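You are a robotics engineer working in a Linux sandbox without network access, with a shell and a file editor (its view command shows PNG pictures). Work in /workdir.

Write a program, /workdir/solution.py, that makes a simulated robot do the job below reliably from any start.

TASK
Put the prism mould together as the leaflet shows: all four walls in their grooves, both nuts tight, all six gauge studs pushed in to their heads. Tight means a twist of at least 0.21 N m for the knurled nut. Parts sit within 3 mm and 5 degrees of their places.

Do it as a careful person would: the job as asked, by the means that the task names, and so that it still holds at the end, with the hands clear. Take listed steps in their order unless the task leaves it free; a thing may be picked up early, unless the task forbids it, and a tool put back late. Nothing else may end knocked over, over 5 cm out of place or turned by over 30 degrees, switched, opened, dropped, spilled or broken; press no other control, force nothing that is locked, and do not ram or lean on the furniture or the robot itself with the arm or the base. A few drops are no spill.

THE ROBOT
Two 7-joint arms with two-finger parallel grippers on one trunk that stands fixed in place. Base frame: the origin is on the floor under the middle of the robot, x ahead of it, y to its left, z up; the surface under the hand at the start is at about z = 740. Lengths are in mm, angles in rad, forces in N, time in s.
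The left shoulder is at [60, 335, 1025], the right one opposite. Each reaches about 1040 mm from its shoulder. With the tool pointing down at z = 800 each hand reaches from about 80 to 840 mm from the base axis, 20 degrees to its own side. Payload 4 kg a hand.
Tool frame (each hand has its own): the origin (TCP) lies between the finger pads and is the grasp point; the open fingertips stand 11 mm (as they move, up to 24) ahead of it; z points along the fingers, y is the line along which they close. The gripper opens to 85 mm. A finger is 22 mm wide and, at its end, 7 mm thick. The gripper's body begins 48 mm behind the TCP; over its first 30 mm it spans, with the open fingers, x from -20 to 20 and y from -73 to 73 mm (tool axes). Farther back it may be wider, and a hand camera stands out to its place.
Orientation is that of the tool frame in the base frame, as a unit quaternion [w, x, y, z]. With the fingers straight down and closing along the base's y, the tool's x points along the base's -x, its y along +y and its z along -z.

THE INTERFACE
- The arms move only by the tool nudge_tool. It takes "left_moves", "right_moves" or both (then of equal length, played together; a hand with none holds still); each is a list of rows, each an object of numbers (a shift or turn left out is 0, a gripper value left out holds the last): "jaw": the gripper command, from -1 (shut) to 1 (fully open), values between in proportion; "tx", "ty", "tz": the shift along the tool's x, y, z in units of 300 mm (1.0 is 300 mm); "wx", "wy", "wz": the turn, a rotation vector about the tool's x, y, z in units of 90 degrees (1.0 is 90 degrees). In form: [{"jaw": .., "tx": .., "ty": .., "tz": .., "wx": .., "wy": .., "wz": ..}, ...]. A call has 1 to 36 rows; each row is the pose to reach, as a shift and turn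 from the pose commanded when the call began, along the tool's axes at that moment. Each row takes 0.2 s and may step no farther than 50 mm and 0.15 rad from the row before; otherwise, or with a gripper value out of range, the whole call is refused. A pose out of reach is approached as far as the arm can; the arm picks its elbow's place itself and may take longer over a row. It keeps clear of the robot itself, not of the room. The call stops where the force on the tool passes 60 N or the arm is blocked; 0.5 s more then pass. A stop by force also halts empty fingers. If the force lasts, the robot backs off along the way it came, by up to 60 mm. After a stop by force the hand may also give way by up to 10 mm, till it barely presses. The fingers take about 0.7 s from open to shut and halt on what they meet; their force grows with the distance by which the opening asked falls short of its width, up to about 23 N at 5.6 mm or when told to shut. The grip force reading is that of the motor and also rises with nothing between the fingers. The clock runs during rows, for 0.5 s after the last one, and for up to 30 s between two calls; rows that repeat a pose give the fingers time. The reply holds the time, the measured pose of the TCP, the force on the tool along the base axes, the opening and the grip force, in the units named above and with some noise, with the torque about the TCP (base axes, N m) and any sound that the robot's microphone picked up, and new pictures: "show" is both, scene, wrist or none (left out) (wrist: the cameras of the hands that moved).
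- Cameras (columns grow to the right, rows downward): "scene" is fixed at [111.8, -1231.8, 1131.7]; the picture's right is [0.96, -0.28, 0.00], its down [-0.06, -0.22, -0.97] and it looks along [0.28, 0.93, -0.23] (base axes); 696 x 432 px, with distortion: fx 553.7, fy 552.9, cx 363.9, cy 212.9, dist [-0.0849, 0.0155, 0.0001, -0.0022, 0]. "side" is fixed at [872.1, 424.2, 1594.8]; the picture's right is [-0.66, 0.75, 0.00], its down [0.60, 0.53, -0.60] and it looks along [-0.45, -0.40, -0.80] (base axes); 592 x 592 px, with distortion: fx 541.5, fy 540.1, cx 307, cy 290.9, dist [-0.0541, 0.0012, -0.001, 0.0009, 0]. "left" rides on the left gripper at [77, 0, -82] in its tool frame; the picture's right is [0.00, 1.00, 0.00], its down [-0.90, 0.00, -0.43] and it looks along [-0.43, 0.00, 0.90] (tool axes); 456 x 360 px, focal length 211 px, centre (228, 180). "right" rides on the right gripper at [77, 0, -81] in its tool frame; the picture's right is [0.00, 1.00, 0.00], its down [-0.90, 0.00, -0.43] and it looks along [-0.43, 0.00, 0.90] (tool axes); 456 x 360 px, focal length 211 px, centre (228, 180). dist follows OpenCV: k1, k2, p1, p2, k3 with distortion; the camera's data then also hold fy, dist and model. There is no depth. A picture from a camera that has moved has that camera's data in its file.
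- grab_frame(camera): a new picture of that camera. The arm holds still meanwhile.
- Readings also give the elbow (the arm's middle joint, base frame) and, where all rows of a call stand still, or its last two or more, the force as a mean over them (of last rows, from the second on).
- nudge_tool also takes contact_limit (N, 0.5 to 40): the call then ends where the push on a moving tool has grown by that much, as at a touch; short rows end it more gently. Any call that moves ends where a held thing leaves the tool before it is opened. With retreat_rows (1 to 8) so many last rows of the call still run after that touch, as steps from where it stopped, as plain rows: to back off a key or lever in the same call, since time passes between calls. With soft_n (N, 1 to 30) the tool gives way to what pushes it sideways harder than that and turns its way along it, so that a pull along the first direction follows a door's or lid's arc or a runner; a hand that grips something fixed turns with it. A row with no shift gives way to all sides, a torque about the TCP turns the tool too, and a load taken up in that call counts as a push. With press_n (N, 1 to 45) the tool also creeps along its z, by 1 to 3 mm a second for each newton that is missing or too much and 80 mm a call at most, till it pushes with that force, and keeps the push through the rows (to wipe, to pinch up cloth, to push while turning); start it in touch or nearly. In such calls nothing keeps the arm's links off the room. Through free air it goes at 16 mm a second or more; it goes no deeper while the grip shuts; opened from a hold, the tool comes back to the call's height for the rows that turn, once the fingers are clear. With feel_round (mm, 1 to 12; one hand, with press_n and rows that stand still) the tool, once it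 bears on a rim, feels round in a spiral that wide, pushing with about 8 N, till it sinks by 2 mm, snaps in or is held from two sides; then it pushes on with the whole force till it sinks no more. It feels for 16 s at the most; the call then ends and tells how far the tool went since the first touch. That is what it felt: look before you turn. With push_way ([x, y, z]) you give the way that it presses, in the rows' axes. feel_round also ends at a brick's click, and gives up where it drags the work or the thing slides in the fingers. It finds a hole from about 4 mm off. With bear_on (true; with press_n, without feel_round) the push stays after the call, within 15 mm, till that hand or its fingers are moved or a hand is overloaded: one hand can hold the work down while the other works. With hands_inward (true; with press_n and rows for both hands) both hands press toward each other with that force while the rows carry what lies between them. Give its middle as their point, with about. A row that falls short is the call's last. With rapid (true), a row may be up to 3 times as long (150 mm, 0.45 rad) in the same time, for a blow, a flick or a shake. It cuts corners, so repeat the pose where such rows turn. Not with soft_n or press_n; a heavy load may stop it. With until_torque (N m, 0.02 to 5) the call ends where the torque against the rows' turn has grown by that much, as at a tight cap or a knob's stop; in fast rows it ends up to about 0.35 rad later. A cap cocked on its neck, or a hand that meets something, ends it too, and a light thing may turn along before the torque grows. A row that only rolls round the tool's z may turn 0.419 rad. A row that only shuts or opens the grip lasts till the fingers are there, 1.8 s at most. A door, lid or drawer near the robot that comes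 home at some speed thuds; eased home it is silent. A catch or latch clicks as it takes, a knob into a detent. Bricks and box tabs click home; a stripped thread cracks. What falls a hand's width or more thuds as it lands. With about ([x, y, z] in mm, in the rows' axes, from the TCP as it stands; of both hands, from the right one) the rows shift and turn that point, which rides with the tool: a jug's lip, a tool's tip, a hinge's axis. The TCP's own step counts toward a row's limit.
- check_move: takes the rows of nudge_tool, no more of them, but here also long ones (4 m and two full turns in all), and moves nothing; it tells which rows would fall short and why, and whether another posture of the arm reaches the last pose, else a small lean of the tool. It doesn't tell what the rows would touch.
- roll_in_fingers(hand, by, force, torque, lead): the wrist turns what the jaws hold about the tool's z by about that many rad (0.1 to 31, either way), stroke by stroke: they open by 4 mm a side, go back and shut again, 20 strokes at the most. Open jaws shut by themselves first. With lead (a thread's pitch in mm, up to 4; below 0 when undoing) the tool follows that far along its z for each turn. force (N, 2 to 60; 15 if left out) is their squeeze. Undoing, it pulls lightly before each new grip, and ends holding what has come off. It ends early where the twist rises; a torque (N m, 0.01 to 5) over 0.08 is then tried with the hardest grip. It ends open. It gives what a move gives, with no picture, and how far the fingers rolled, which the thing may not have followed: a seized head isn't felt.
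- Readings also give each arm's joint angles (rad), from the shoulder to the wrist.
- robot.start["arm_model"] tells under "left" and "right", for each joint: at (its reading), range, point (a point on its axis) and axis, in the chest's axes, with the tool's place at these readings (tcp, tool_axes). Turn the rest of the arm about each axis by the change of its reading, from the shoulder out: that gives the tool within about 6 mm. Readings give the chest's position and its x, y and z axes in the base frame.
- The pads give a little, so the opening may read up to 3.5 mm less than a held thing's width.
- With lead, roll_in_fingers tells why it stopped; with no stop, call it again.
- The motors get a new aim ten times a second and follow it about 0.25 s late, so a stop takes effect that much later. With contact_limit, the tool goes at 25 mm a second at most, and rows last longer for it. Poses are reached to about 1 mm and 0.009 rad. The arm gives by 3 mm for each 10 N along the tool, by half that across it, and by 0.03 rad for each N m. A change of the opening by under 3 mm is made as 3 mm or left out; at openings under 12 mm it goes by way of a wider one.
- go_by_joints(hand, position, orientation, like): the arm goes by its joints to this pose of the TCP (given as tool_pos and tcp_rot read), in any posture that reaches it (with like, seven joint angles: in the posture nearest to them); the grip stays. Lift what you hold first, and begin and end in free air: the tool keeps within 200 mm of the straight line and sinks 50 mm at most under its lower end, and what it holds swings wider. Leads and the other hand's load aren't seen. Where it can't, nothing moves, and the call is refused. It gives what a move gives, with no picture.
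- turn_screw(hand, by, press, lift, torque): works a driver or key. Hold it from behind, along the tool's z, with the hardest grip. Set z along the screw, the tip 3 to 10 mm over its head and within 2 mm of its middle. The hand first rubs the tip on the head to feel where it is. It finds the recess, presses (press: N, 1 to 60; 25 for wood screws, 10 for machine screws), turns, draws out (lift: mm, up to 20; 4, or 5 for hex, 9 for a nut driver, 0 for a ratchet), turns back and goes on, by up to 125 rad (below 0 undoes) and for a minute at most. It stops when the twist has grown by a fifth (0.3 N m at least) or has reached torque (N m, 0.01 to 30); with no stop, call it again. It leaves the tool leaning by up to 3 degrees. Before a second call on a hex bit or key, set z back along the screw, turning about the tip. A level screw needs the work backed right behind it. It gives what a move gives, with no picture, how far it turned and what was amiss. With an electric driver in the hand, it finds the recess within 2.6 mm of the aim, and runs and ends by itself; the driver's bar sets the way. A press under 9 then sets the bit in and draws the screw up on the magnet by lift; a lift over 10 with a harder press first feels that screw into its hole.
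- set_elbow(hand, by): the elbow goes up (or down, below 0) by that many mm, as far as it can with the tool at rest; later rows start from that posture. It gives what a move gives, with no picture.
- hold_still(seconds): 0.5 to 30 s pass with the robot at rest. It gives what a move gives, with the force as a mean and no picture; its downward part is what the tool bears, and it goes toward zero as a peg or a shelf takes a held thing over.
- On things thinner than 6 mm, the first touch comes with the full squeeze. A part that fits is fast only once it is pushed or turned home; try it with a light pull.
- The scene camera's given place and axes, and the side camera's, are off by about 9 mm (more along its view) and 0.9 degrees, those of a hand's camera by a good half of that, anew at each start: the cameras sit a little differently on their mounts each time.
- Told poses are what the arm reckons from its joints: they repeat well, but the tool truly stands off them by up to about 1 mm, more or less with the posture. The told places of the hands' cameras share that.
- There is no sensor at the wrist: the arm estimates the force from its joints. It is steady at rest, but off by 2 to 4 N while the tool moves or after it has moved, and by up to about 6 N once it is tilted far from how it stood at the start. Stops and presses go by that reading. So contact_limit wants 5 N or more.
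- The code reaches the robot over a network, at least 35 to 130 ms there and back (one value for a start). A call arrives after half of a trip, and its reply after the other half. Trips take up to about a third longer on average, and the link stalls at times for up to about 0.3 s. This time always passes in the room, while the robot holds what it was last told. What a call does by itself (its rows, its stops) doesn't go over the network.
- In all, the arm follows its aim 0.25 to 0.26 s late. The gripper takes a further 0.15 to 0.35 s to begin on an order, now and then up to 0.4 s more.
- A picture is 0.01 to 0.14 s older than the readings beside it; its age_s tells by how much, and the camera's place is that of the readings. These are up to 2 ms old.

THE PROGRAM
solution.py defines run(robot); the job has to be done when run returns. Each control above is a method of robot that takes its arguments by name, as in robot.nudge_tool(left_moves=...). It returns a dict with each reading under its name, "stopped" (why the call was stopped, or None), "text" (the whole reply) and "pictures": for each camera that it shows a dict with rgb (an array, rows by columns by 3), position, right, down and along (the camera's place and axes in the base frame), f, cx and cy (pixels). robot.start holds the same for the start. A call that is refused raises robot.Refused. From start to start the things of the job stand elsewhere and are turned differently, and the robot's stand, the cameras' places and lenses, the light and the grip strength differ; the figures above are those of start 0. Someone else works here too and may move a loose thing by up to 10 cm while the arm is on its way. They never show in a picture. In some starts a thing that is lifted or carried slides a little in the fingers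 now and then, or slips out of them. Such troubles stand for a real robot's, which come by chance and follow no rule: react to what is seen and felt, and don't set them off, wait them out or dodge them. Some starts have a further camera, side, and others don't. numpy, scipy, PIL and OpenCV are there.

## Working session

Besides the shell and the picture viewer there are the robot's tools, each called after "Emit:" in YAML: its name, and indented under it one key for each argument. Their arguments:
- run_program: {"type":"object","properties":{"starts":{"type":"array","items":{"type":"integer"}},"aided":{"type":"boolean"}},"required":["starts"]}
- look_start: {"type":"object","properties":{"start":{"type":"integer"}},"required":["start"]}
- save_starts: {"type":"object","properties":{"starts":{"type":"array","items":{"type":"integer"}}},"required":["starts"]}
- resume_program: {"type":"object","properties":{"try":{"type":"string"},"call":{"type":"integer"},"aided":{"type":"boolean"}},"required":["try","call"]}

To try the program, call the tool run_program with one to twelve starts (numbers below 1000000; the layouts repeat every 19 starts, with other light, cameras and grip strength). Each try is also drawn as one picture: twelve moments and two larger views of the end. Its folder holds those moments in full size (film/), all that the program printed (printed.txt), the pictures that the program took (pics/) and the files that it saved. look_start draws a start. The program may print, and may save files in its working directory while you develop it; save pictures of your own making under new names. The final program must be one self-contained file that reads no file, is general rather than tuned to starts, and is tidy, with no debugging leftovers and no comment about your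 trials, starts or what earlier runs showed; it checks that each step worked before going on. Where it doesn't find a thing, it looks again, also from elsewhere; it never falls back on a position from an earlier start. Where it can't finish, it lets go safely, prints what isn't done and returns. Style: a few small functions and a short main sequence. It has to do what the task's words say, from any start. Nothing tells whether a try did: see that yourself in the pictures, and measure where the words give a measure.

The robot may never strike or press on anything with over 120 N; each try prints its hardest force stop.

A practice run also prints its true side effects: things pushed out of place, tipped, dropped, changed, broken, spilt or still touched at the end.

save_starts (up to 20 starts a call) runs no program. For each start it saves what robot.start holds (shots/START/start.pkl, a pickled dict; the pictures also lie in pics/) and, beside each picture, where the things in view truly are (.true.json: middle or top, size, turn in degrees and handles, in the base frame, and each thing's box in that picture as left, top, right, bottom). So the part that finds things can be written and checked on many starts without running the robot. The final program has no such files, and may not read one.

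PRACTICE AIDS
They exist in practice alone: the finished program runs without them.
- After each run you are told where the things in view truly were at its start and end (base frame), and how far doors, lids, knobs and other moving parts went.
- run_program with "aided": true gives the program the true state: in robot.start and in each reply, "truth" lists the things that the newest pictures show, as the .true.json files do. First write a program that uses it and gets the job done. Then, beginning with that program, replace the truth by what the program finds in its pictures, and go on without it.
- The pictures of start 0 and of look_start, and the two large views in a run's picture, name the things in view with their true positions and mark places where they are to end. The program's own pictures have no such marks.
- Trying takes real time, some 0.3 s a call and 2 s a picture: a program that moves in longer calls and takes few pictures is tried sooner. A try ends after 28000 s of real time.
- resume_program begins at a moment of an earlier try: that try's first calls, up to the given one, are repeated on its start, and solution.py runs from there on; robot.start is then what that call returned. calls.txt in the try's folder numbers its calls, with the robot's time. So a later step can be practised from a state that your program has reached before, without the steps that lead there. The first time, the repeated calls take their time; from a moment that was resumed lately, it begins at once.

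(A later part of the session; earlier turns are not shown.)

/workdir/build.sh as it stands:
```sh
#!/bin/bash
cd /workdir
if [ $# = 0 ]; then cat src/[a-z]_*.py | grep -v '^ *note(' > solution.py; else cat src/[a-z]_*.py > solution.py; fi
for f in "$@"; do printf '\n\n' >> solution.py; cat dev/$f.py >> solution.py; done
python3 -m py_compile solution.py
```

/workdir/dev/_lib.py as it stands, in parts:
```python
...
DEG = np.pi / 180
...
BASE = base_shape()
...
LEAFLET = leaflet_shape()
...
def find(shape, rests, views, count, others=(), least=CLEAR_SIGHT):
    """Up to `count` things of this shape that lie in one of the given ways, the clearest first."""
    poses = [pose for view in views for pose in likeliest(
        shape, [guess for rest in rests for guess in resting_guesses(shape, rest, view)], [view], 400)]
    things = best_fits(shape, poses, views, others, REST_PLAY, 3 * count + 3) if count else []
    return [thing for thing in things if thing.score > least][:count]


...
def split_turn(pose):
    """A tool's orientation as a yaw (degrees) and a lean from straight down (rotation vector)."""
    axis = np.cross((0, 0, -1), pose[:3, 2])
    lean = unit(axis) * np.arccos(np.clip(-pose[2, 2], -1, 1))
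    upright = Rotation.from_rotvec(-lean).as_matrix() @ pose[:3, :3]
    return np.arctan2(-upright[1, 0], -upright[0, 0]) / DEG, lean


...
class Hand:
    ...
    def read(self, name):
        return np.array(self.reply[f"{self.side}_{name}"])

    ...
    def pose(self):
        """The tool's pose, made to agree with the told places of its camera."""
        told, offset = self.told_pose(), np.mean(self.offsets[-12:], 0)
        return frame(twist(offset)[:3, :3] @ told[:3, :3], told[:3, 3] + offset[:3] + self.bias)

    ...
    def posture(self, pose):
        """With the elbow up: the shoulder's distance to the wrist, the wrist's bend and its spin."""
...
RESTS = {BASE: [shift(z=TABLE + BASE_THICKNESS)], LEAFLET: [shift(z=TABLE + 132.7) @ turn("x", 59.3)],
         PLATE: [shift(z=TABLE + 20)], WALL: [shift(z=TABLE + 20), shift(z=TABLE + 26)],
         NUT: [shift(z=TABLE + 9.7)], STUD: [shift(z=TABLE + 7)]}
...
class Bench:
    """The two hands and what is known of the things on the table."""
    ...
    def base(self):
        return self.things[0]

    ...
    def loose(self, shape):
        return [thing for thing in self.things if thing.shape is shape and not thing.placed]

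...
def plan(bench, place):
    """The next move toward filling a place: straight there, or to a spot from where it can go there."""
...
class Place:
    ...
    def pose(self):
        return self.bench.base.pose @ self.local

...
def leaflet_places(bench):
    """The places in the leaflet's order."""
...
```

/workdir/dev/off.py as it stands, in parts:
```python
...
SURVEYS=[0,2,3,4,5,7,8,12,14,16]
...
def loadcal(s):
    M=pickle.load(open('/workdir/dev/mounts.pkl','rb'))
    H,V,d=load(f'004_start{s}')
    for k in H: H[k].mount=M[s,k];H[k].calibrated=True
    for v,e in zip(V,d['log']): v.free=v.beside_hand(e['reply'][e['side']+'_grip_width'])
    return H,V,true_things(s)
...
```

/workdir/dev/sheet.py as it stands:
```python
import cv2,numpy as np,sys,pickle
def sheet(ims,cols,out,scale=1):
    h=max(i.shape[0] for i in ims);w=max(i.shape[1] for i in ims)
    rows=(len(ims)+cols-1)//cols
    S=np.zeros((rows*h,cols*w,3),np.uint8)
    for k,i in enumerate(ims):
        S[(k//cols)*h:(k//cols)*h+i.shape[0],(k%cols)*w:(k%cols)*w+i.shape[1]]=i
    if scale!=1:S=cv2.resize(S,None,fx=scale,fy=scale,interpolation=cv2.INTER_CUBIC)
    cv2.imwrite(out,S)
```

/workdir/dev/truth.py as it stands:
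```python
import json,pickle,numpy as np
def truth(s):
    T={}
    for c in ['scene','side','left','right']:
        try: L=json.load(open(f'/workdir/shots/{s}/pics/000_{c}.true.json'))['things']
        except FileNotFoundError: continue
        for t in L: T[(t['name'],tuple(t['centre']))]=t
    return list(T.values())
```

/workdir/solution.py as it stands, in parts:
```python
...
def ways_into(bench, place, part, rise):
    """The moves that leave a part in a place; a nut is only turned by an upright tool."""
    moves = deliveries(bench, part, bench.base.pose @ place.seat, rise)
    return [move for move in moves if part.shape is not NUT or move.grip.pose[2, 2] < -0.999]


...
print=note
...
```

```bash
cd /workdir; cat src/h_recover.py; for f in log res pl off t_all t_wall m rd s1; do echo "#### $f"; cat dev/$f.py; done; cat dev/resume.txt
```

```text
# ---------------------------------------------------------------- putting right what has fallen

FLIPS = {PLATE: [np.eye(4), turn("y", 180)], WALL: [np.eye(4), turn("x", 180)], NUT: [np.eye(4)],
         STUD: [turn("x", roll) for roll in range(0, 360, 5)]}
OFF_MIDDLE = 23


def views_round(bench, point, swing):
    """Close pictures from four sides of a point."""
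    hand = bench.hands[int(point[1] > 0)]
    take_over(bench, hand)
    stations = [apply(shift(*point[:2], TABLE + 20) @ turn("z", yaw + swing), (85, 0, 0)) for yaw in range(45, 360, 90)]
    return [view for station in stations for view in view_of(bench, hand, station, 240, hand.sign * (40 + swing))]


def suspects(bench, shape):
    """Where to look for a missing part: where it was last, on the mould, and where the overviews hint at it."""
    yield from [thing for thing in bench.lost if thing.shape is shape][:3]
    yield bench.base
    yield from find_fallen(shape, bench.overviews, bench.things)[:3]


def interpret(part, last):
    """Settle which way up a found part is, going by how it last lay, and whether it lies askew."""
    hint = last.pose[:3, 0] * (last.shape is PLATE)
    part.pose = max((part.pose @ flip for flip in FLIPS[part.shape]), key=lambda pose: pose[2, 2] + pose[:3, 0] @ hint)
    rests = [shift(z=-part.at[2]) @ upright(part.pose) @ rest for rest in RESTS[part.shape]]
    rests = [rest for rest in rests if np.less(apart(rest, part.pose), (2.5, 4 if part.shape in BARS else 8)).all()]
    part.askew, part.pose = not rests, rests[0] if rests else part.pose


def search(bench, shape, swing):
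    """Find a part that was not seen lying as it should."""
    for suspect in suspects(bench, shape):
        views = views_round(bench, suspect.at, swing)
        for part in find_fallen(shape, views, bench.things):
            witnesses = sum(likeness(shape, part.pose[None], [view])[0] > 0.3 for view in views)
            note("fallen?", shape.name, part.score, witnesses, part.at, part.pose[2, :3])
            if part.score > CLEAR_SIGHT and witnesses > 1 and norm(part.at - suspect.at) < 220:
                interpret(part, next((thing for thing in bench.lost if thing.shape is shape), bench.base))
                return part
    raise Trouble(f"a {shape.name} is missing")


def odd_grips(shape):
    """Ways to hold a part that has toppled or, for a stud, lies between two walls."""
    if shape is STUD:
        return [grip_at(8 + abs(pitch) / 7, 0, abs(pitch) / 5 - 4.7, pitch, 45, shift(12.5) @ turn("z", yaw))
                for yaw in (90, -90) for pitch in (0, 7, -7, 14, -14)]
    if shape is NUT:
        return [grip_at(8 + abs(pitch % 90 - 45) / -15 + z / 2, 0, z, 0, 28, turn("y", pitch))
                for pitch in range(90, 271, 15) for z in (-2.7, 0)]
    return [grip_at(8 + abs(pitch) / 5 + lift, x, abs(pitch) / 5 + lift + 2.3 - shape.half[1], pitch, 40,
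                    turn("x", roll), spin)
            for roll, spin, x, pitch, lift in itertools.product(
                (90, -90), (0, 180), (OFF_MIDDLE, -OFF_MIDDLE), (0, 10, -10, 20, -20), (0, 3))]


def meetings(giver, taking):
    """Poses of the held part, with their costs, at which the two hands lean toward each other."""
    axes = [giver.grip[:3, 2], taking[:3, 2], giver.grip[:3, 0]]
    half = np.arccos(np.clip(axes[0] @ axes[1], -1, 1)) / 2
    aims = [(0, side * np.sin(half), -np.cos(half)) for side in (-giver.sign, giver.sign)] + [(1, 0, 0)]
    square = frame(Rotation.align_vectors(aims, axes, weights=(1, 1, 0.01))[0].as_matrix())
    points = np.vstack([giver.held.shape.points] + [apply(tool, hand_points(FULL_OPENING)) for tool in (giver.grip, taking)])
    for yaw, pitch in itertools.product((0, 25, -25, 50, -50), (0, 30, -30)):
        turned = turn("z", yaw) @ turn("y", pitch) @ square
        height = OVER_ALL + 2 - apply(turned, points)[:, 2].min()
        for x, y in itertools.product((450, 520), (-120, 0, 120)):
            yield abs(yaw) / 25 + abs(pitch) / 10 + abs(y) / 120 + (x - 450) / 70, shift(x, y, height) @ turned


def hand_over(bench, giver):
    """Pass the held part to the other hand, which takes it from its top; gives that hand."""
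    def fingers(tool, width):
        return np.vstack([apply(tool, hand_points(round(width) + gap)) for gap in (0, GAP)])

    taker, part, back, options = bench.other(giver), giver.held, shift(z=-60), []
    giving = cKDTree(fingers(giver.grip, giver.opening))
    slides = np.array([OFF_MIDDLE, -OFF_MIDDLE]) - 8 * (part.shape is WALL)
    for grip, twin in itertools.product(grips(part.shape, slides), TWINS[part.shape]):
        taking = twin @ grip.pose
        if taking[2, 2] < -0.999 and giving.query(fingers(taking, grip.width))[0].min() > 3.8:
            options += [(cost + sum(hand.strain(pose @ tool) + hand.strain(pose @ tool @ back)
                                    for hand, tool in ((giver, giver.grip), (taker, taking))), pose, taking, grip)
                        for cost, pose in meetings(giver, taking)]
    if cheapest(options)[0] == np.inf:
        raise Trouble(f"the hands cannot pass the {part.shape.name}")
    _, pose, taking, grip = cheapest(options)
    note("hand over", _, pose[:3, 3], pose[:3, 0])
    travel(bench, giver, pose @ giver.grip)
    part.pose = giver.pose @ inv(giver.grip)
    travel(bench, taker, part.pose @ taking @ back, grip.width + GAP)
    close_on(bench, taker, part, part.pose @ taking, grip)
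    let_go(giver, 60)
    return taker


def put_aside(bench, hand):
    """Leave the held part on a free spot, lying so that the hand is above it."""
    part = hand.held
    take_over(bench, hand)
    rest = min((turn(axis, angle) for axis in "xy" for angle in range(0, 360, 90)), key=lambda r: (r @ hand.grip)[2, 2])
    spots = free_spots(bench, part, shift(z=TABLE - apply(rest, part.shape.points)[:, 2].min()) @ rest)
    cost, *spot = cheapest((effort(bench, hand, part, shift(z=2) @ spot @ hand.grip, hand.opening, 20) + k / 10, spot)
                           for k, spot in enumerate(itertools.islice(spots, 80)))
    if cost == np.inf:
        raise Trouble(f"there is no room for the {part.shape.name}")
    set_down(bench, hand, *spot)


def rescue(bench, part):
    """Take up a part that lies askew and stand it on the table."""
    ways = grips(part.shape, (0, -12, 12, -26, 26)) + odd_grips(part.shape)
    move = best_move(bench, part, part.pose, [Move(grip.cost, hand, grip) for hand in bench.hands for grip in ways])
    if move.cost == np.inf:
        raise Trouble(f"no hand can take up the fallen {part.shape.name}")
    pick(bench, move)
    put_aside(bench, move.hand if move.grip.pose[2, 2] < -0.8 else hand_over(bench, move.hand))


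def tidy(bench, places, swing):
    """Account for every part; what lies askew and is not started in a place is put back on the table."""
    for shape in (PLATE, WALL, NUT, STUD):
        while bench.missing(shape):
            bench.things.append(search(bench, shape, swing))
    for part in sorted(bench.things, key=lambda thing: -thing.at[2]):
        if part.askew and not any(place.holds(part) for place in places):
            rescue(bench, part)


def free_hands(bench):
    """Draw the empty hands back and put down what the others hold."""
    for hand in sorted(bench.hands, key=lambda hand: bool(hand.held)):
        if hand.held:
            put_aside(bench, hand)
        elif hand.opening < FULL_OPENING - 10:
            let_go(hand, 40)


def leave(bench):
    """End with the hands empty and away from the mould."""
    try:
        free_hands(bench)
        for hand in bench.hands:
            take_over(bench, hand)
    except (Trouble, bench.robot.Refused) as trouble:
        print(trouble)
        for hand in bench.hands:
            if hand.release():
                hand.move(shift(z=TABLE - hand.pose[2, 3]) @ hand.aim, 5, contact_limit=8)
            let_go(hand, 60)


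# ---------------------------------------------------------------- the job

def work(bench, places, swings):
    """Fill the places in their order, and look at everything anew whenever a step goes wrong."""
    for swing in swings:
        try:
            free_hands(bench)
            look_round(bench, swing)
            tidy(bench, places, swing)
            for place in places:
                if not place.filled:
                    fill(bench, place)
            return
        except (Trouble, bench.robot.Refused) as trouble:
            print(f"Looking again: {trouble}")


def run(robot):
    bench = Bench(robot)
    places = leaflet_places(bench)
    work(bench, places, [0] + [25, -25, 10, -10] * 4)
    leave(bench)
    left = [place.shape.name for place in places if not place.filled]
    print(f"Not in place: {', '.join(left)}" if left else "The mould is put together.")
#### log
import pickle,traceback
np.set_printoptions(precision=2,suppress=True,linewidth=200)
_log=open("dbg.txt","w")
_state=dict(n=0,t=0,calls=0)
def note(*a): _log.write("%4d %6.1f "%(_state['calls'],_state['t'])+" ".join(("%.2f"%x if isinstance(x,float) else str(x)) for x in a)+"\n");_log.flush()
_views=open('views.pkl','wb')
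_view=Hand.view
def _logged_view(self):
    pickle.dump(dict(side=self.side,mount=self.mount,cal=self.calibrated,held=self.held and self.held.shape.name,grip=self.grip,
      things=[(t.shape.name,t.pose,t.placed) for t in _state['bench'].things] if 'bench' in _state else [],
      reply={k:v for k,v in self.reply.items() if k not in('pictures','arm_model','truth')},picture=self.reply['pictures'][self.side]),_views);_views.flush()
    print('  view',_state['n'],self.side);_state['n']+=1
    return _view(self)
Hand.view=_logged_view
_binit=Bench.__init__
class _Spy:
    def __init__(s,robot): s._r=robot;s.start=robot.start;s.Refused=robot.Refused
    def __getattr__(s,name):
        f=getattr(s._r,name)
        def g(**k):
            r=f(**k);_state['calls']+=1;_state['t']=r.get('time',0)
            extra=[l for l in r['text'].split('\n') if l and not l.startswith(('left_','right_','chest','time','Pictures','truth','left joints','right joints'))]
            if r.get('stopped') or name!='nudge_tool' or any(x in k for x in('contact_limit','press_n','soft_n')) or any('ound' in l for l in extra):
                side=k.get('hand') or ('left' if 'left_moves' in k else 'right')
                print('  >',name,{a:b for a,b in k.items() if 'moves' not in a},np.array(r[side+'_tool_pos']),'F',np.array(r[side+'_ft_force']),'M',np.array(r[side+'_moment']),r[side+'_grip_width'],' / '.join(extra)[:110])
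            return r
        return g
def _init(self,robot):
    pickle.dump({k:v for k,v in robot.start.items() if k not in('pictures','truth')},open('start.pkl','wb'))
    _binit(self,_Spy(robot));_state['bench']=self
Bench.__init__=_init
def dump_bench(bench,name):
    pickle.dump(dict(calls=_state['calls'],things=[(t.shape.name,t.pose,t.placed) for t in bench.things],hands={h.side:(h.mount,h.offsets,h.first_view.table_colours) for h in bench.hands}),open(name,'wb'))
print=note
def fmt(P):
    v=twist_of(P);return '['+' '.join('%.2f'%a for a in v[:3])+' | '+' '.join('%.2f'%a for a in v[3:]/DEG)+']'
#### res
import glob,os
def _entries(path):
    f=open(path,'rb');E=[]
    while True:
        try: E.append(pickle.load(f))
        except (EOFError,pickle.UnpicklingError): return E
def restore(robot):
    """Rebuild the bench from the logged run in which this moment occurs."""
    S={s.name:s for s in(BASE,PLATE,WALL,NUT,STUD,LEAFLET)};t=robot.start['time']
    for run in open('/workdir/dev/resume.txt').read().split():
        E=_entries(f'/workdir/runs/{run}/views.pkl')
        hit=[i for i,e in enumerate(E) if abs(e['reply']['time']-t)<.6 and all(norm(np.subtract(e['reply'][s+'_tool_pos'],robot.start[s+'_tool_pos']))<1.5 for s in('left','right'))]
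        if hit: break
    i=hit[-1];now=robot.start;real=robot
    class R: pass
    r=R();r.Refused=robot.Refused;r.start=pickle.load(open(f'/workdir/runs/{run}/start.pkl','rb'));r.start['pictures']={e['side']:e['picture'] for e in E[:2]}
    bench=Bench(r);spy=bench.robot;spy._r=real;H={h.side:h for h in bench.hands};_state['t']=t
    for e in E:
        if e['cal']: H[e['side']].mount=e['mount'];H[e['side']].calibrated=True
    views=[h.first_view for h in bench.hands]
    keep=[k for k in range(2,i+1) if k<18 or k>i-8]
    after=E[min(i+1,len(E)-1)]
    for n,p,pl in after['things']: th=Thing(S[n],p);th.placed=pl;bench.things.append(th)
    for k in keep:
        e=E[k];h=H[e['side']];h.reply=dict(e['reply'],pictures={e['side']:e['picture']});v=h.view()
        if k<18: views.append(v)
    bench.overviews=views
    for h in bench.hands: h.reply=now;h.aim=h.pose
    e=E[i]
    if e['held']:
        h=H[e['side']];h.grip=after['grip'] if after['held'] else e['grip'];P=h.pose@inv(h.grip)
        h.gripped_at=h.opening;h.held=min(bench.loose(S[e['held']]),key=lambda th:norm(th.at-P[:3,3]))
    places=leaflet_places(bench)
    for pl in places:
        for th in bench.mould:
            if th.shape is pl.shape and norm(th.at-pl.pose[:3,3])<5: pl.part=th
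    print('restored',run,i,[bool(p.part) for p in places])
    return bench,places
#### pl
from off import *
import _lib
_lib.print=lambda *a:None
for s in [int(a) for a in sys.argv[1:]] or SURVEYS:
    H,V,T=loadcal(s);b=Bench.__new__(Bench);b.hands=[H['right'],H['left']];b.overviews=V
    b.things=sorted(T,key=lambda t:t.shape is not BASE);b.base.placed=True
    b.things+=find(LEAFLET,RESTS[LEAFLET],V,1);line=''
    t0=time.time()
    for pl in leaflet_places(b):
        line+=' '+pl.shape.name.split()[-1][0].upper()+':'
        try:
            for k in range(3):
                direct,(part,hand,ap,goal)=plan(b,pl);grip=inv(squared(inv(ap))) if part.shape is not NUT else fingertips_at(0,-6,0,27.6)
                roll=abs(np.arcsin((part.pose@ap)[2,1])/DEG);part.pose=goal
                if part.shape is WALL and ap[0,0]>0: grip=turn('z',180)@grip
                line+=hand.side[0]+('~%d'%round(roll) if roll>1 else '')+(',%d'%round(norm(split_turn(goal@grip)[1])/DEG)+'/%d'%hand.posture(goal@grip)[0] if direct else '>')
                if direct: part.placed=True;break
        except Trouble as e: line+='FAIL'
    print(s,'%.0fs'%(time.time()-t0),b.things[-1].at[:2].round(),line,flush=True)
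#### off
import os;os.environ.setdefault("OMP_NUM_THREADS","1");os.environ.setdefault("OPENBLAS_NUM_THREADS","1")
import sys,pickle,glob,time,numpy as np,cv2
sys.path[:0]=['/workdir/dev']
src=''.join(open(f).read() for f in sorted(glob.glob('/workdir/src/[a-z]_*.py')))
open('/workdir/dev/_lib.py','w').write(src)
from _lib import *
import builtins;builtins.note=lambda *a:None
import _lib
from sheet import sheet
from truth import truth
np.set_printoptions(precision=2,suppress=True,linewidth=200)
class Rb: pass
def load(run):
    d=pickle.load(open(f'/workdir/runs/{run}/log.pkl','rb'));r=Rb();r.start=dict(d['start']);r.start['pictures']={e['side']:e['picture'] for e in d['log'][:2]}
    H={s:Hand(r,s) for s in('left','right')};V=[]
    for e in d['log']:
        h=H[e['side']];h.reply=dict(e['reply'],pictures={e['side']:e['picture']});V.append(h.view())
    return H,V,d
def true_things(s):
    out=[]
    for t in truth(s%19):
        c=np.array(t['centre']);n=t['name'];P=shift(*c)
        if n=='mould base': out.append(Thing(BASE,shift(c[0],c[1],754)@turn('z',t['yaw']+90)))
        if n=='end plate': out.append(Thing(PLATE,P@turn('z',t['yaw']+90)))
        if n=='mould wall': out.append(Thing(WALL,P@turn('z',t['yaw'])))
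        if n=='gauge stud': out.append(Thing(STUD,P@turn('z',t['yaw'])@shift(-12.5)))
        if n=='knurled nut': out.append(Thing(NUT,shift(c[0],c[1],749.7)))
    return out
SURVEYS=[0,2,3,4,5,7,8,12,14,16]
def draw(view,things,k=2,others=(),mask=True):
    im=view.rgb[...,::-1].copy()
    if mask: im[~view.free]=im[~view.free]*.7+(0,40,0)
    im=cv2.resize(im.clip(0,255).astype(np.uint8),None,fx=k,fy=k,interpolation=cv2.INTER_CUBIC)
    for t in things:
        off,cl,w,P,n,o=measure_edges([t],view,others,1.3)
        for q,ww,l,c in zip(view.project(P),w,off,cl):
            if ww>0: cv2.circle(im,tuple(int(a) for a in ((q+.5)*k-.5)*16),8*k,(0,255,0) if ((abs(l)<.6)&(c>.2)).any() else (0,0,255),-1,cv2.LINE_AA,4)
    return im
def deg(v): return np.r_[v[:3],v[3:]/DEG]
def loadcal(s):
    M=pickle.load(open('/workdir/dev/mounts.pkl','rb'))
    H,V,d=load(f'004_start{s}')
    for k in H: H[k].mount=M[s,k];H[k].calibrated=True
    for v,e in zip(V,d['log']): v.free=v.beside_hand(e['reply'][e['side']+'_grip_width'])
    return H,V,true_things(s)
def match(t,T):
    c=[u for u in T if u.shape is t.shape];u=min(c,key=lambda u:norm(u.at-t.at))
    e=deg(twist_of(inv(u.pose)@t.pose))
    if t.shape in(WALL,BASE) and abs(e[5])>90: e=deg(twist_of(inv(u.pose)@t.pose@turn('z',180)))
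    if t.shape is NUT: e[5]=0
    return e
#### t_all
def work(bench,places):
    troubles=0
    for place in places:
        while not place.part:
            try: fill(bench,place)
            except Trouble as e:
                print('TROUBLE',e);troubles+=1
                if troubles>4: raise
                recover(bench,troubles)
    for hand in bench.hands: take_over(bench,hand)
    print('ALL DONE')
def run(robot):
    try:
        if robot.start['time']>1: bench,places=restore(robot)
        else:
            bench=Bench(robot);survey(bench);places=leaflet_places(bench)
        work(bench,places)
    except Exception: print(traceback.format_exc())
#### t_wall
def run(robot):
    try:
        bench,places=restore(robot)
        for place in places[4:8:3]:
            fill(bench,place)
    except Exception: print(traceback.format_exc())
#### m
from rd import *
# python3 m.py cols scale RUN:idx[d][@x0,y0,x1,y1] ...
cols=int(sys.argv[1]);sc=float(sys.argv[2]);ims=[];RR={}
for a in sys.argv[3:]:
    run,a=a.split(':');R=RR.setdefault(run,None) or Run(run);RR[run]=R
    a,*crop=a.split('@');crop=[int(c) for c in crop[0].split(',')] if crop else [0,0,456,360]
    if a.endswith('d'):
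        i=int(a[:-1]);T=R.things(min(i+1,len(R.E)-1));v=R.view(i)
        if R.E[i]['held']:
            j=min(i+1,len(R.E)-1);g=R.E[j]['grip'] if R.E[j]['held'] else R.E[i]['grip'];P=v.tool@inv(g)
            min([t for t in T if t.shape.name==R.E[i]['held'] and not t.placed],key=lambda t:norm(t.at-P[:3,3])).pose=P
        im=draw(v,[t for t in T if t.shape is not LEAFLET],4,T)[crop[1]*4:crop[3]*4,crop[0]*4:crop[2]*4]
        im=cv2.resize(im,None,fx=sc/4,fy=sc/4,interpolation=cv2.INTER_AREA)
    else: im=cv2.resize(R.E[int(a)]['picture']['rgb'][crop[1]:crop[3],crop[0]:crop[2],::-1].copy(),None,fx=sc,fy=sc,interpolation=cv2.INTER_CUBIC)
    cv2.putText(im,run[-7:]+':'+a,(5,15),0,.5,(0,0,255),1);ims.append(im)
sheet(ims,cols,'/workdir/view/a.png')
#### rd
from off import *
SH={s.name:s for s in(BASE,PLATE,WALL,NUT,STUD,LEAFLET)}
def entries(run):
    f=open(f'/workdir/runs/{run}/views.pkl','rb');E=[]
    while True:
        try: E.append(pickle.load(f))
        except (EOFError,pickle.UnpicklingError): break
    return E
class Run:
    def __init__(s,run):
        s.E=entries(run);r=Rb();r.start=pickle.load(open(f'/workdir/runs/{run}/start.pkl','rb'));r.start['pictures']={e['side']:e['picture'] for e in s.E[:2]}
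        s.H={k:Hand(r,k) for k in('left','right')}
        for e in s.E:
            if e['cal']: s.H[e['side']].mount=e['mount'];s.H[e['side']].calibrated=True
    def view(s,i):
        e=s.E[i];h=s.H[e['side']];h.reply=dict(e['reply'],pictures={e['side']:e['picture']});return h.view()
    def things(s,i):
        out=[]
        for n,p,pl in s.E[i]['things']: t=Thing(SH[n],p);t.placed=pl;out.append(t)
        return out
    def raw(s,i):
        im=s.E[i]['picture']['rgb'][...,::-1].copy();cv2.putText(im,str(i),(5,15),0,.5,(0,0,255),1);return im
if __name__=='__main__':
    R=Run(sys.argv[1]);cols=int(sys.argv[2]);sc=float(sys.argv[3]);ims=[]
    for a in sys.argv[4:]:
        if a.endswith('d'):
            i=int(a[:-1]);T=R.things(min(i+1,len(R.E)-1));v=R.view(i)
            if R.E[i]['held']:
                j=min(i+1,len(R.E)-1);g=R.E[j]['grip'] if R.E[j]['held'] else R.E[i]['grip'];P=v.tool@inv(g)
                min([t for t in T if t.shape.name==R.E[i]['held'] and not t.placed],key=lambda t:norm(t.at-P[:3,3])).pose=P
            ims.append(cv2.resize(draw(v,[t for t in T if t.shape is not LEAFLET],3,T),None,fx=sc/3,fy=sc/3,interpolation=cv2.INTER_AREA))
        else: ims.append(cv2.resize(R.raw(int(a)),None,fx=sc,fy=sc,interpolation=cv2.INTER_CUBIC))
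    sheet(ims,cols,'/workdir/view/a.png')
#### s1
from rd import *
# python3 s1.py RUN:shape:i0-i1 ...   -> stray search on these views
ims=[]
for a in sys.argv[1:]:
    run,sh,rng=a.split(':');R=Run(run);i0,i1=map(int,rng.split('-'));V=[R.view(i) for i in range(i0,i1+1)]
    shape={'p':PLATE,'w':WALL,'n':NUT,'s':STUD}[sh]
    T=R.things(min(i1+1,len(R.E)-1))
    T=[t for t in T if t.placed or t.shape is not shape or (t.at[2]<767 and abs(t.pose[2,2])>.999 and likeness(shape,t.pose[None],V,600)[0]>.3)]
    t0=time.time();F=find_fallen(shape,V,T)
    print(a,'%.1fs'%(time.time()-t0),[(round(t.score,2),t.at.round(),t.pose[2,:3]) for t in F[:3]])
    best=sorted(V,key=lambda v:-likeness(shape,F[0].pose[None],[v],600)[0])[:2] if F else V[:2]
    ims+=[cv2.resize(draw(v,F[:1],2,T),None,fx=.5,fy=.5,interpolation=cv2.INTER_AREA) for v in best]
sheet(ims,4,'/workdir/view/a.png')
012_start7 012_start0 012_start14 008_start4 008_start3 008_start14
```

```bash
cd /workdir; python3 -m pyflakes --version; python3 -m pylint --version 2>&1 | head -1
cat > dev/lint.py <<'EOF'
import ast,sys,builtins,symtable
src=open(sys.argv[1] if len(sys.argv)>1 else '/workdir/solution.py').read()
top=symtable.symtable(src,'s','exec')
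G={s.get_name() for s in top.get_symbols() if s.is_assigned() or s.is_imported() or s.is_namespace()}
used=set()
def walk(t):
    for s in t.get_symbols():
        n=s.get_name()
        if s.is_referenced() and (s.is_global() or t is top):
            used.add(n)
            if n not in G and not hasattr(builtins,n): print('undefined',n,'in',t.get_name())
        if t.get_type()=='function' and s.is_local() and not s.is_referenced() and n not in('_','self','.0') and not any(n in [x.get_name() for x in c.get_symbols()] for c in allkids(t)): print('unused local',n,'in',t.get_name())
    for c in t.get_children(): walk(c)
def allkids(t):
    for c in t.get_children():
        yield c
        yield from allkids(c)
walk(top)
print('unused globals',sorted(G-used))
tree=ast.parse(src)
attrs={n.attr for n in ast.walk(tree) if isinstance(n,ast.Attribute) and isinstance(n.ctx,ast.Load)}
for c in ast.walk(tree):
    if isinstance(c,ast.ClassDef):
        for f in c.body:
            if isinstance(f,ast.FunctionDef) and f.name not in attrs and not f.name.startswith('__'): print('unused method',c.name,f.name)
print('stored never read',{n.attr for n in ast.walk(tree) if isinstance(n,ast.Attribute) and isinstance(n.ctx,ast.Store)}-attrs)
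for i,l in enumerate(src.split('\n')):
    if len(l)>120: print('long',i+1,len(l))
EOF
./build.sh; python3 dev/lint.py
cat > dev/pl.py <<'EOF'
from off import *
import _lib
def bench_of(s):
    H,V,T=loadcal(s);b=Bench.__new__(Bench);b.hands=[H['right'],H['left']];b.overviews=V;b.lost=[];b.failed_grips=[]
    b.things=sorted(T,key=lambda t:t.shape is not BASE);b.base.placed=True
    b.things+=find(LEAFLET,RESTS[LEAFLET],V,1)
    return b
if __name__=='__main__':
  for s in [int(a) for a in sys.argv[1:]] or SURVEYS:
    b=bench_of(s);line=''
    t0=time.time()
    for pl in leaflet_places(b):
        line+=' '+pl.shape.name.split()[-1][0].upper()+':'
        try:
            moves=ways_into(b,pl,b.loose(pl.shape)[0],(pl.mouths[0]-4)*pl.out[2])
            for k in range(3):
                m,direct=plan(b,pl.shape,moves)
                roll=abs(np.arcsin((m.part.pose@m.approach)[2,1])/DEG);m.part.pose=m.goal
                line+=m.hand.side[0]+('~%d'%round(roll) if roll>1 else '')+(',%d'%round(norm(split_turn(m.goal@m.grip.pose)[1])/DEG)+'/%d'%m.hand.posture(m.goal@m.grip.pose)[0] if direct else '>')
                if direct: m.part.placed=True;break
        except Trouble as e: line+='FAIL'
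    print(s,'%.0fs'%(time.time()-t0),line,flush=True)
EOF
cd dev; time python3 pl.py
```

```text
python3.13: No module named pylint
unused local face1 in edge
unused local face2 in edge
unused local inner in edge
unused local centre in hole
unused local radius in hole
unused local u in hole
unused local v in hole
unused local up in leaflet_shape
unused local finger in hand_pieces
unused local inner_link in hand_pieces
unused local outer_link in hand_pieces
unused local side in hand_pieces
unused local ys in hand_pieces
unused local xx in edges
unused local xy in edges
unused local yy in edges
unused local others in fit
unused local k in genexpr
unused local line in along_line
unused local turned in resting_guesses
unused local y in resting_guesses
unused local from_edge in resting_guesses
unused local segment in line_in_space
unused local view in line_in_space
unused local rolls in fallen_bar_guesses
unused local turns in fallen_brass_guesses
unused local blob in fallen_brass_guesses
unused local rests in find
unused local least in find
unused local guesses in find_fallen
unused local shape in loose
unused local swing in overview
unused local level in see_mould
unused local pads in approaches
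unused local pose in deliveries
unused local distance in lambda
unused local bench in leaflet_places
unused local up in leaflet_places
unused local swing in views_round
unused local half in meetings
unused local tool in fingers
unused local width in fingers
unused local ways in rescue
unused globals ['run']
unused method Hand force
stored never read set()
long 1040 121
long 1110 121
long 1520 125
0 12s  P:r,0/502 P:r,0/599 N:r,0/588 N:r,0/537 W:l,0/515 W:l,0/550 W:l,0/577 W:r,0/611 S:r,0/446 S:r,0/491 S:r,0/537 S:r,0/649 S:r,0/612 S:r,0/576
2 62s  P:l,0/603 P:l,21/720 N:r,0/675 N:r>l,0/730 W:l,0/642 W:l,0/661 W:l,0/683 W:l,21/612 S:l,0/559 S:r,0/696 S:r,0/671 S:r>l,21/699 S:r>l,21/676 S:l>l,17/711
3 14s  P:l,0/515 P:r,0/601 N:r,0/685 N:r,0/673 W:l,0/607 W:l,0/560 W:l,0/508 W:l,0/461 S:l,0/559 S:l,0/510 S:l,0/461 S:r,0/549 S:r,0/585 S:r,0/623
4 17s  P:r,0/605 P:l,0/682 N:r,0/537 N:r,0/610 W:r,0/626 W:l,0/635 W:l,0/607 W:l,0/572 S:r,0/656 S:r,0/616 S:r,0/578 S:r,0/466 S:r,0/512 S:r,0/559
5 15s  P:l,0/583 P:r,0/619 N:r,0/669 N:r,0/700 W:l,0/677 W:l,0/631 W:l,0/593 W:l~12,0/549 S:l,0/624 S:l,0/576 S:r,0/709 S:r,0/565 S:r,0/607 S:r,0/650
7 11s  P:l,28/679 P:l,0/620 N:l,0/711 N:r,0/575 W:r,7/614 W:l,0/694 W:l,0/663 W:l,0/634 S:r,14/698 S:r,21/679 S:r,17/711 S:r,0/603 S:r,0/581 S:r,0/563
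8 37s  P:r,0/623 P:l,0/653 N:r,0/713 N:r>r,0/631 W:l,0/629 W:r,0/639 W:l,7/692 W:l~6,28/691 S:r,0/568 S:r,0/615 S:r,0/662 S:r,20/661 S:r,10/667 S:r,0/673
12 17s  P:r,0/679 P:l~6,0/564 N:l,0/702 N:l,0/478 W:l,0/510 W:l,0/557 W:l,0/609 W:l,0/656 S:l,0/581 S:r,0/665 S:l,0/669 S:l,0/609 S:l,0/560 S:r>l,0/511
14 16s  P:l,0/612 P:r,28/559 N:r,0/634 N:r,0/601 W:l,0/494 W:l,0/535 W:l,0/577 W:l,0/620 S:l,0/588 S:r,0/539 S:r,0/582 S:r,10/668 S:r,0/673 S:r,0/640
16 13s  P:l,0/595 P:r,0/627 N:r,0/638 N:r,0/715 W:l,7/678 W:l,0/663 W:l,0/613 W:l,0/573 S:l,0/629 S:l,0/584 S:r,0/680 S:r,0/571 S:r,0/618 S:r,0/665
python3.13: No module named pyflakes

real	5m46.086s
user	5m38.429s
sys	0m5.560s
```

```bash
cd /workdir; cat > dev/lint.py <<'EOF'
import ast,sys,builtins,dis,types
src=open(sys.argv[1] if len(sys.argv)>1 else '/workdir/solution.py').read()
code=compile(src,'s','exec');G={i.argval for i in dis.get_instructions(code) if i.opname=='STORE_NAME'};used=set()
def walk(c):
    ins=list(dis.get_instructions(c))
    for i in ins:
        if i.opname in('LOAD_GLOBAL','LOAD_NAME'):
            used.add(i.argval)
            if i.argval not in G and not hasattr(builtins,i.argval) and i.opname=='LOAD_GLOBAL': print('undefined',i.argval,'in',c.co_name)
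    loads=set()
    for i in ins:
        if 'LOAD_FAST' in i.opname or 'LOAD_DEREF' in i.opname or 'LOAD_CLOSURE' in i.opname: loads|=set(i.argval if isinstance(i.argval,tuple) else [i.argval])
    for n in set(c.co_varnames)-loads-{'_','self'}: print('unused local',n,'in',c.co_name)
    for k in c.co_consts:
        if isinstance(k,types.CodeType): walk(k)
walk(code)
print('unused globals',sorted(G-used))
tree=ast.parse(src)
attrs={n.attr for n in ast.walk(tree) if isinstance(n,ast.Attribute) and isinstance(n.ctx,ast.Load)}
for c in ast.walk(tree):
    if isinstance(c,ast.ClassDef):
        for f in c.body:
            if isinstance(f,ast.FunctionDef) and f.name not in attrs and not f.name.startswith('__'): print('unused method',c.name,f.name)
print('stored never read',{n.attr for n in ast.walk(tree) if isinstance(n,ast.Attribute) and isinstance(n.ctx,ast.Store)}-attrs)
for i,l in enumerate(src.split('\n')):
    if len(l)>120: print('long',i+1,len(l))
EOF
python3 dev/lint.py
cat > dev/t_all.py <<'EOF'
_run=run
def run(robot):
    try: _run(robot)
    except Exception: print(traceback.format_exc())
EOF
ls runs | tail -12; ./build.sh log t_all
```

```text
unused local distance in <lambda>
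unused globals ['__doc__', 'run']
unused method Hand force
stored never read set()
long 1040 121
long 1110 121
long 1520 125
008_start3
008_start4
009_start14
010_start14
011_start14
012_start0
012_start14
012_start2
012_start3
012_start4
012_start7
013_start7
```

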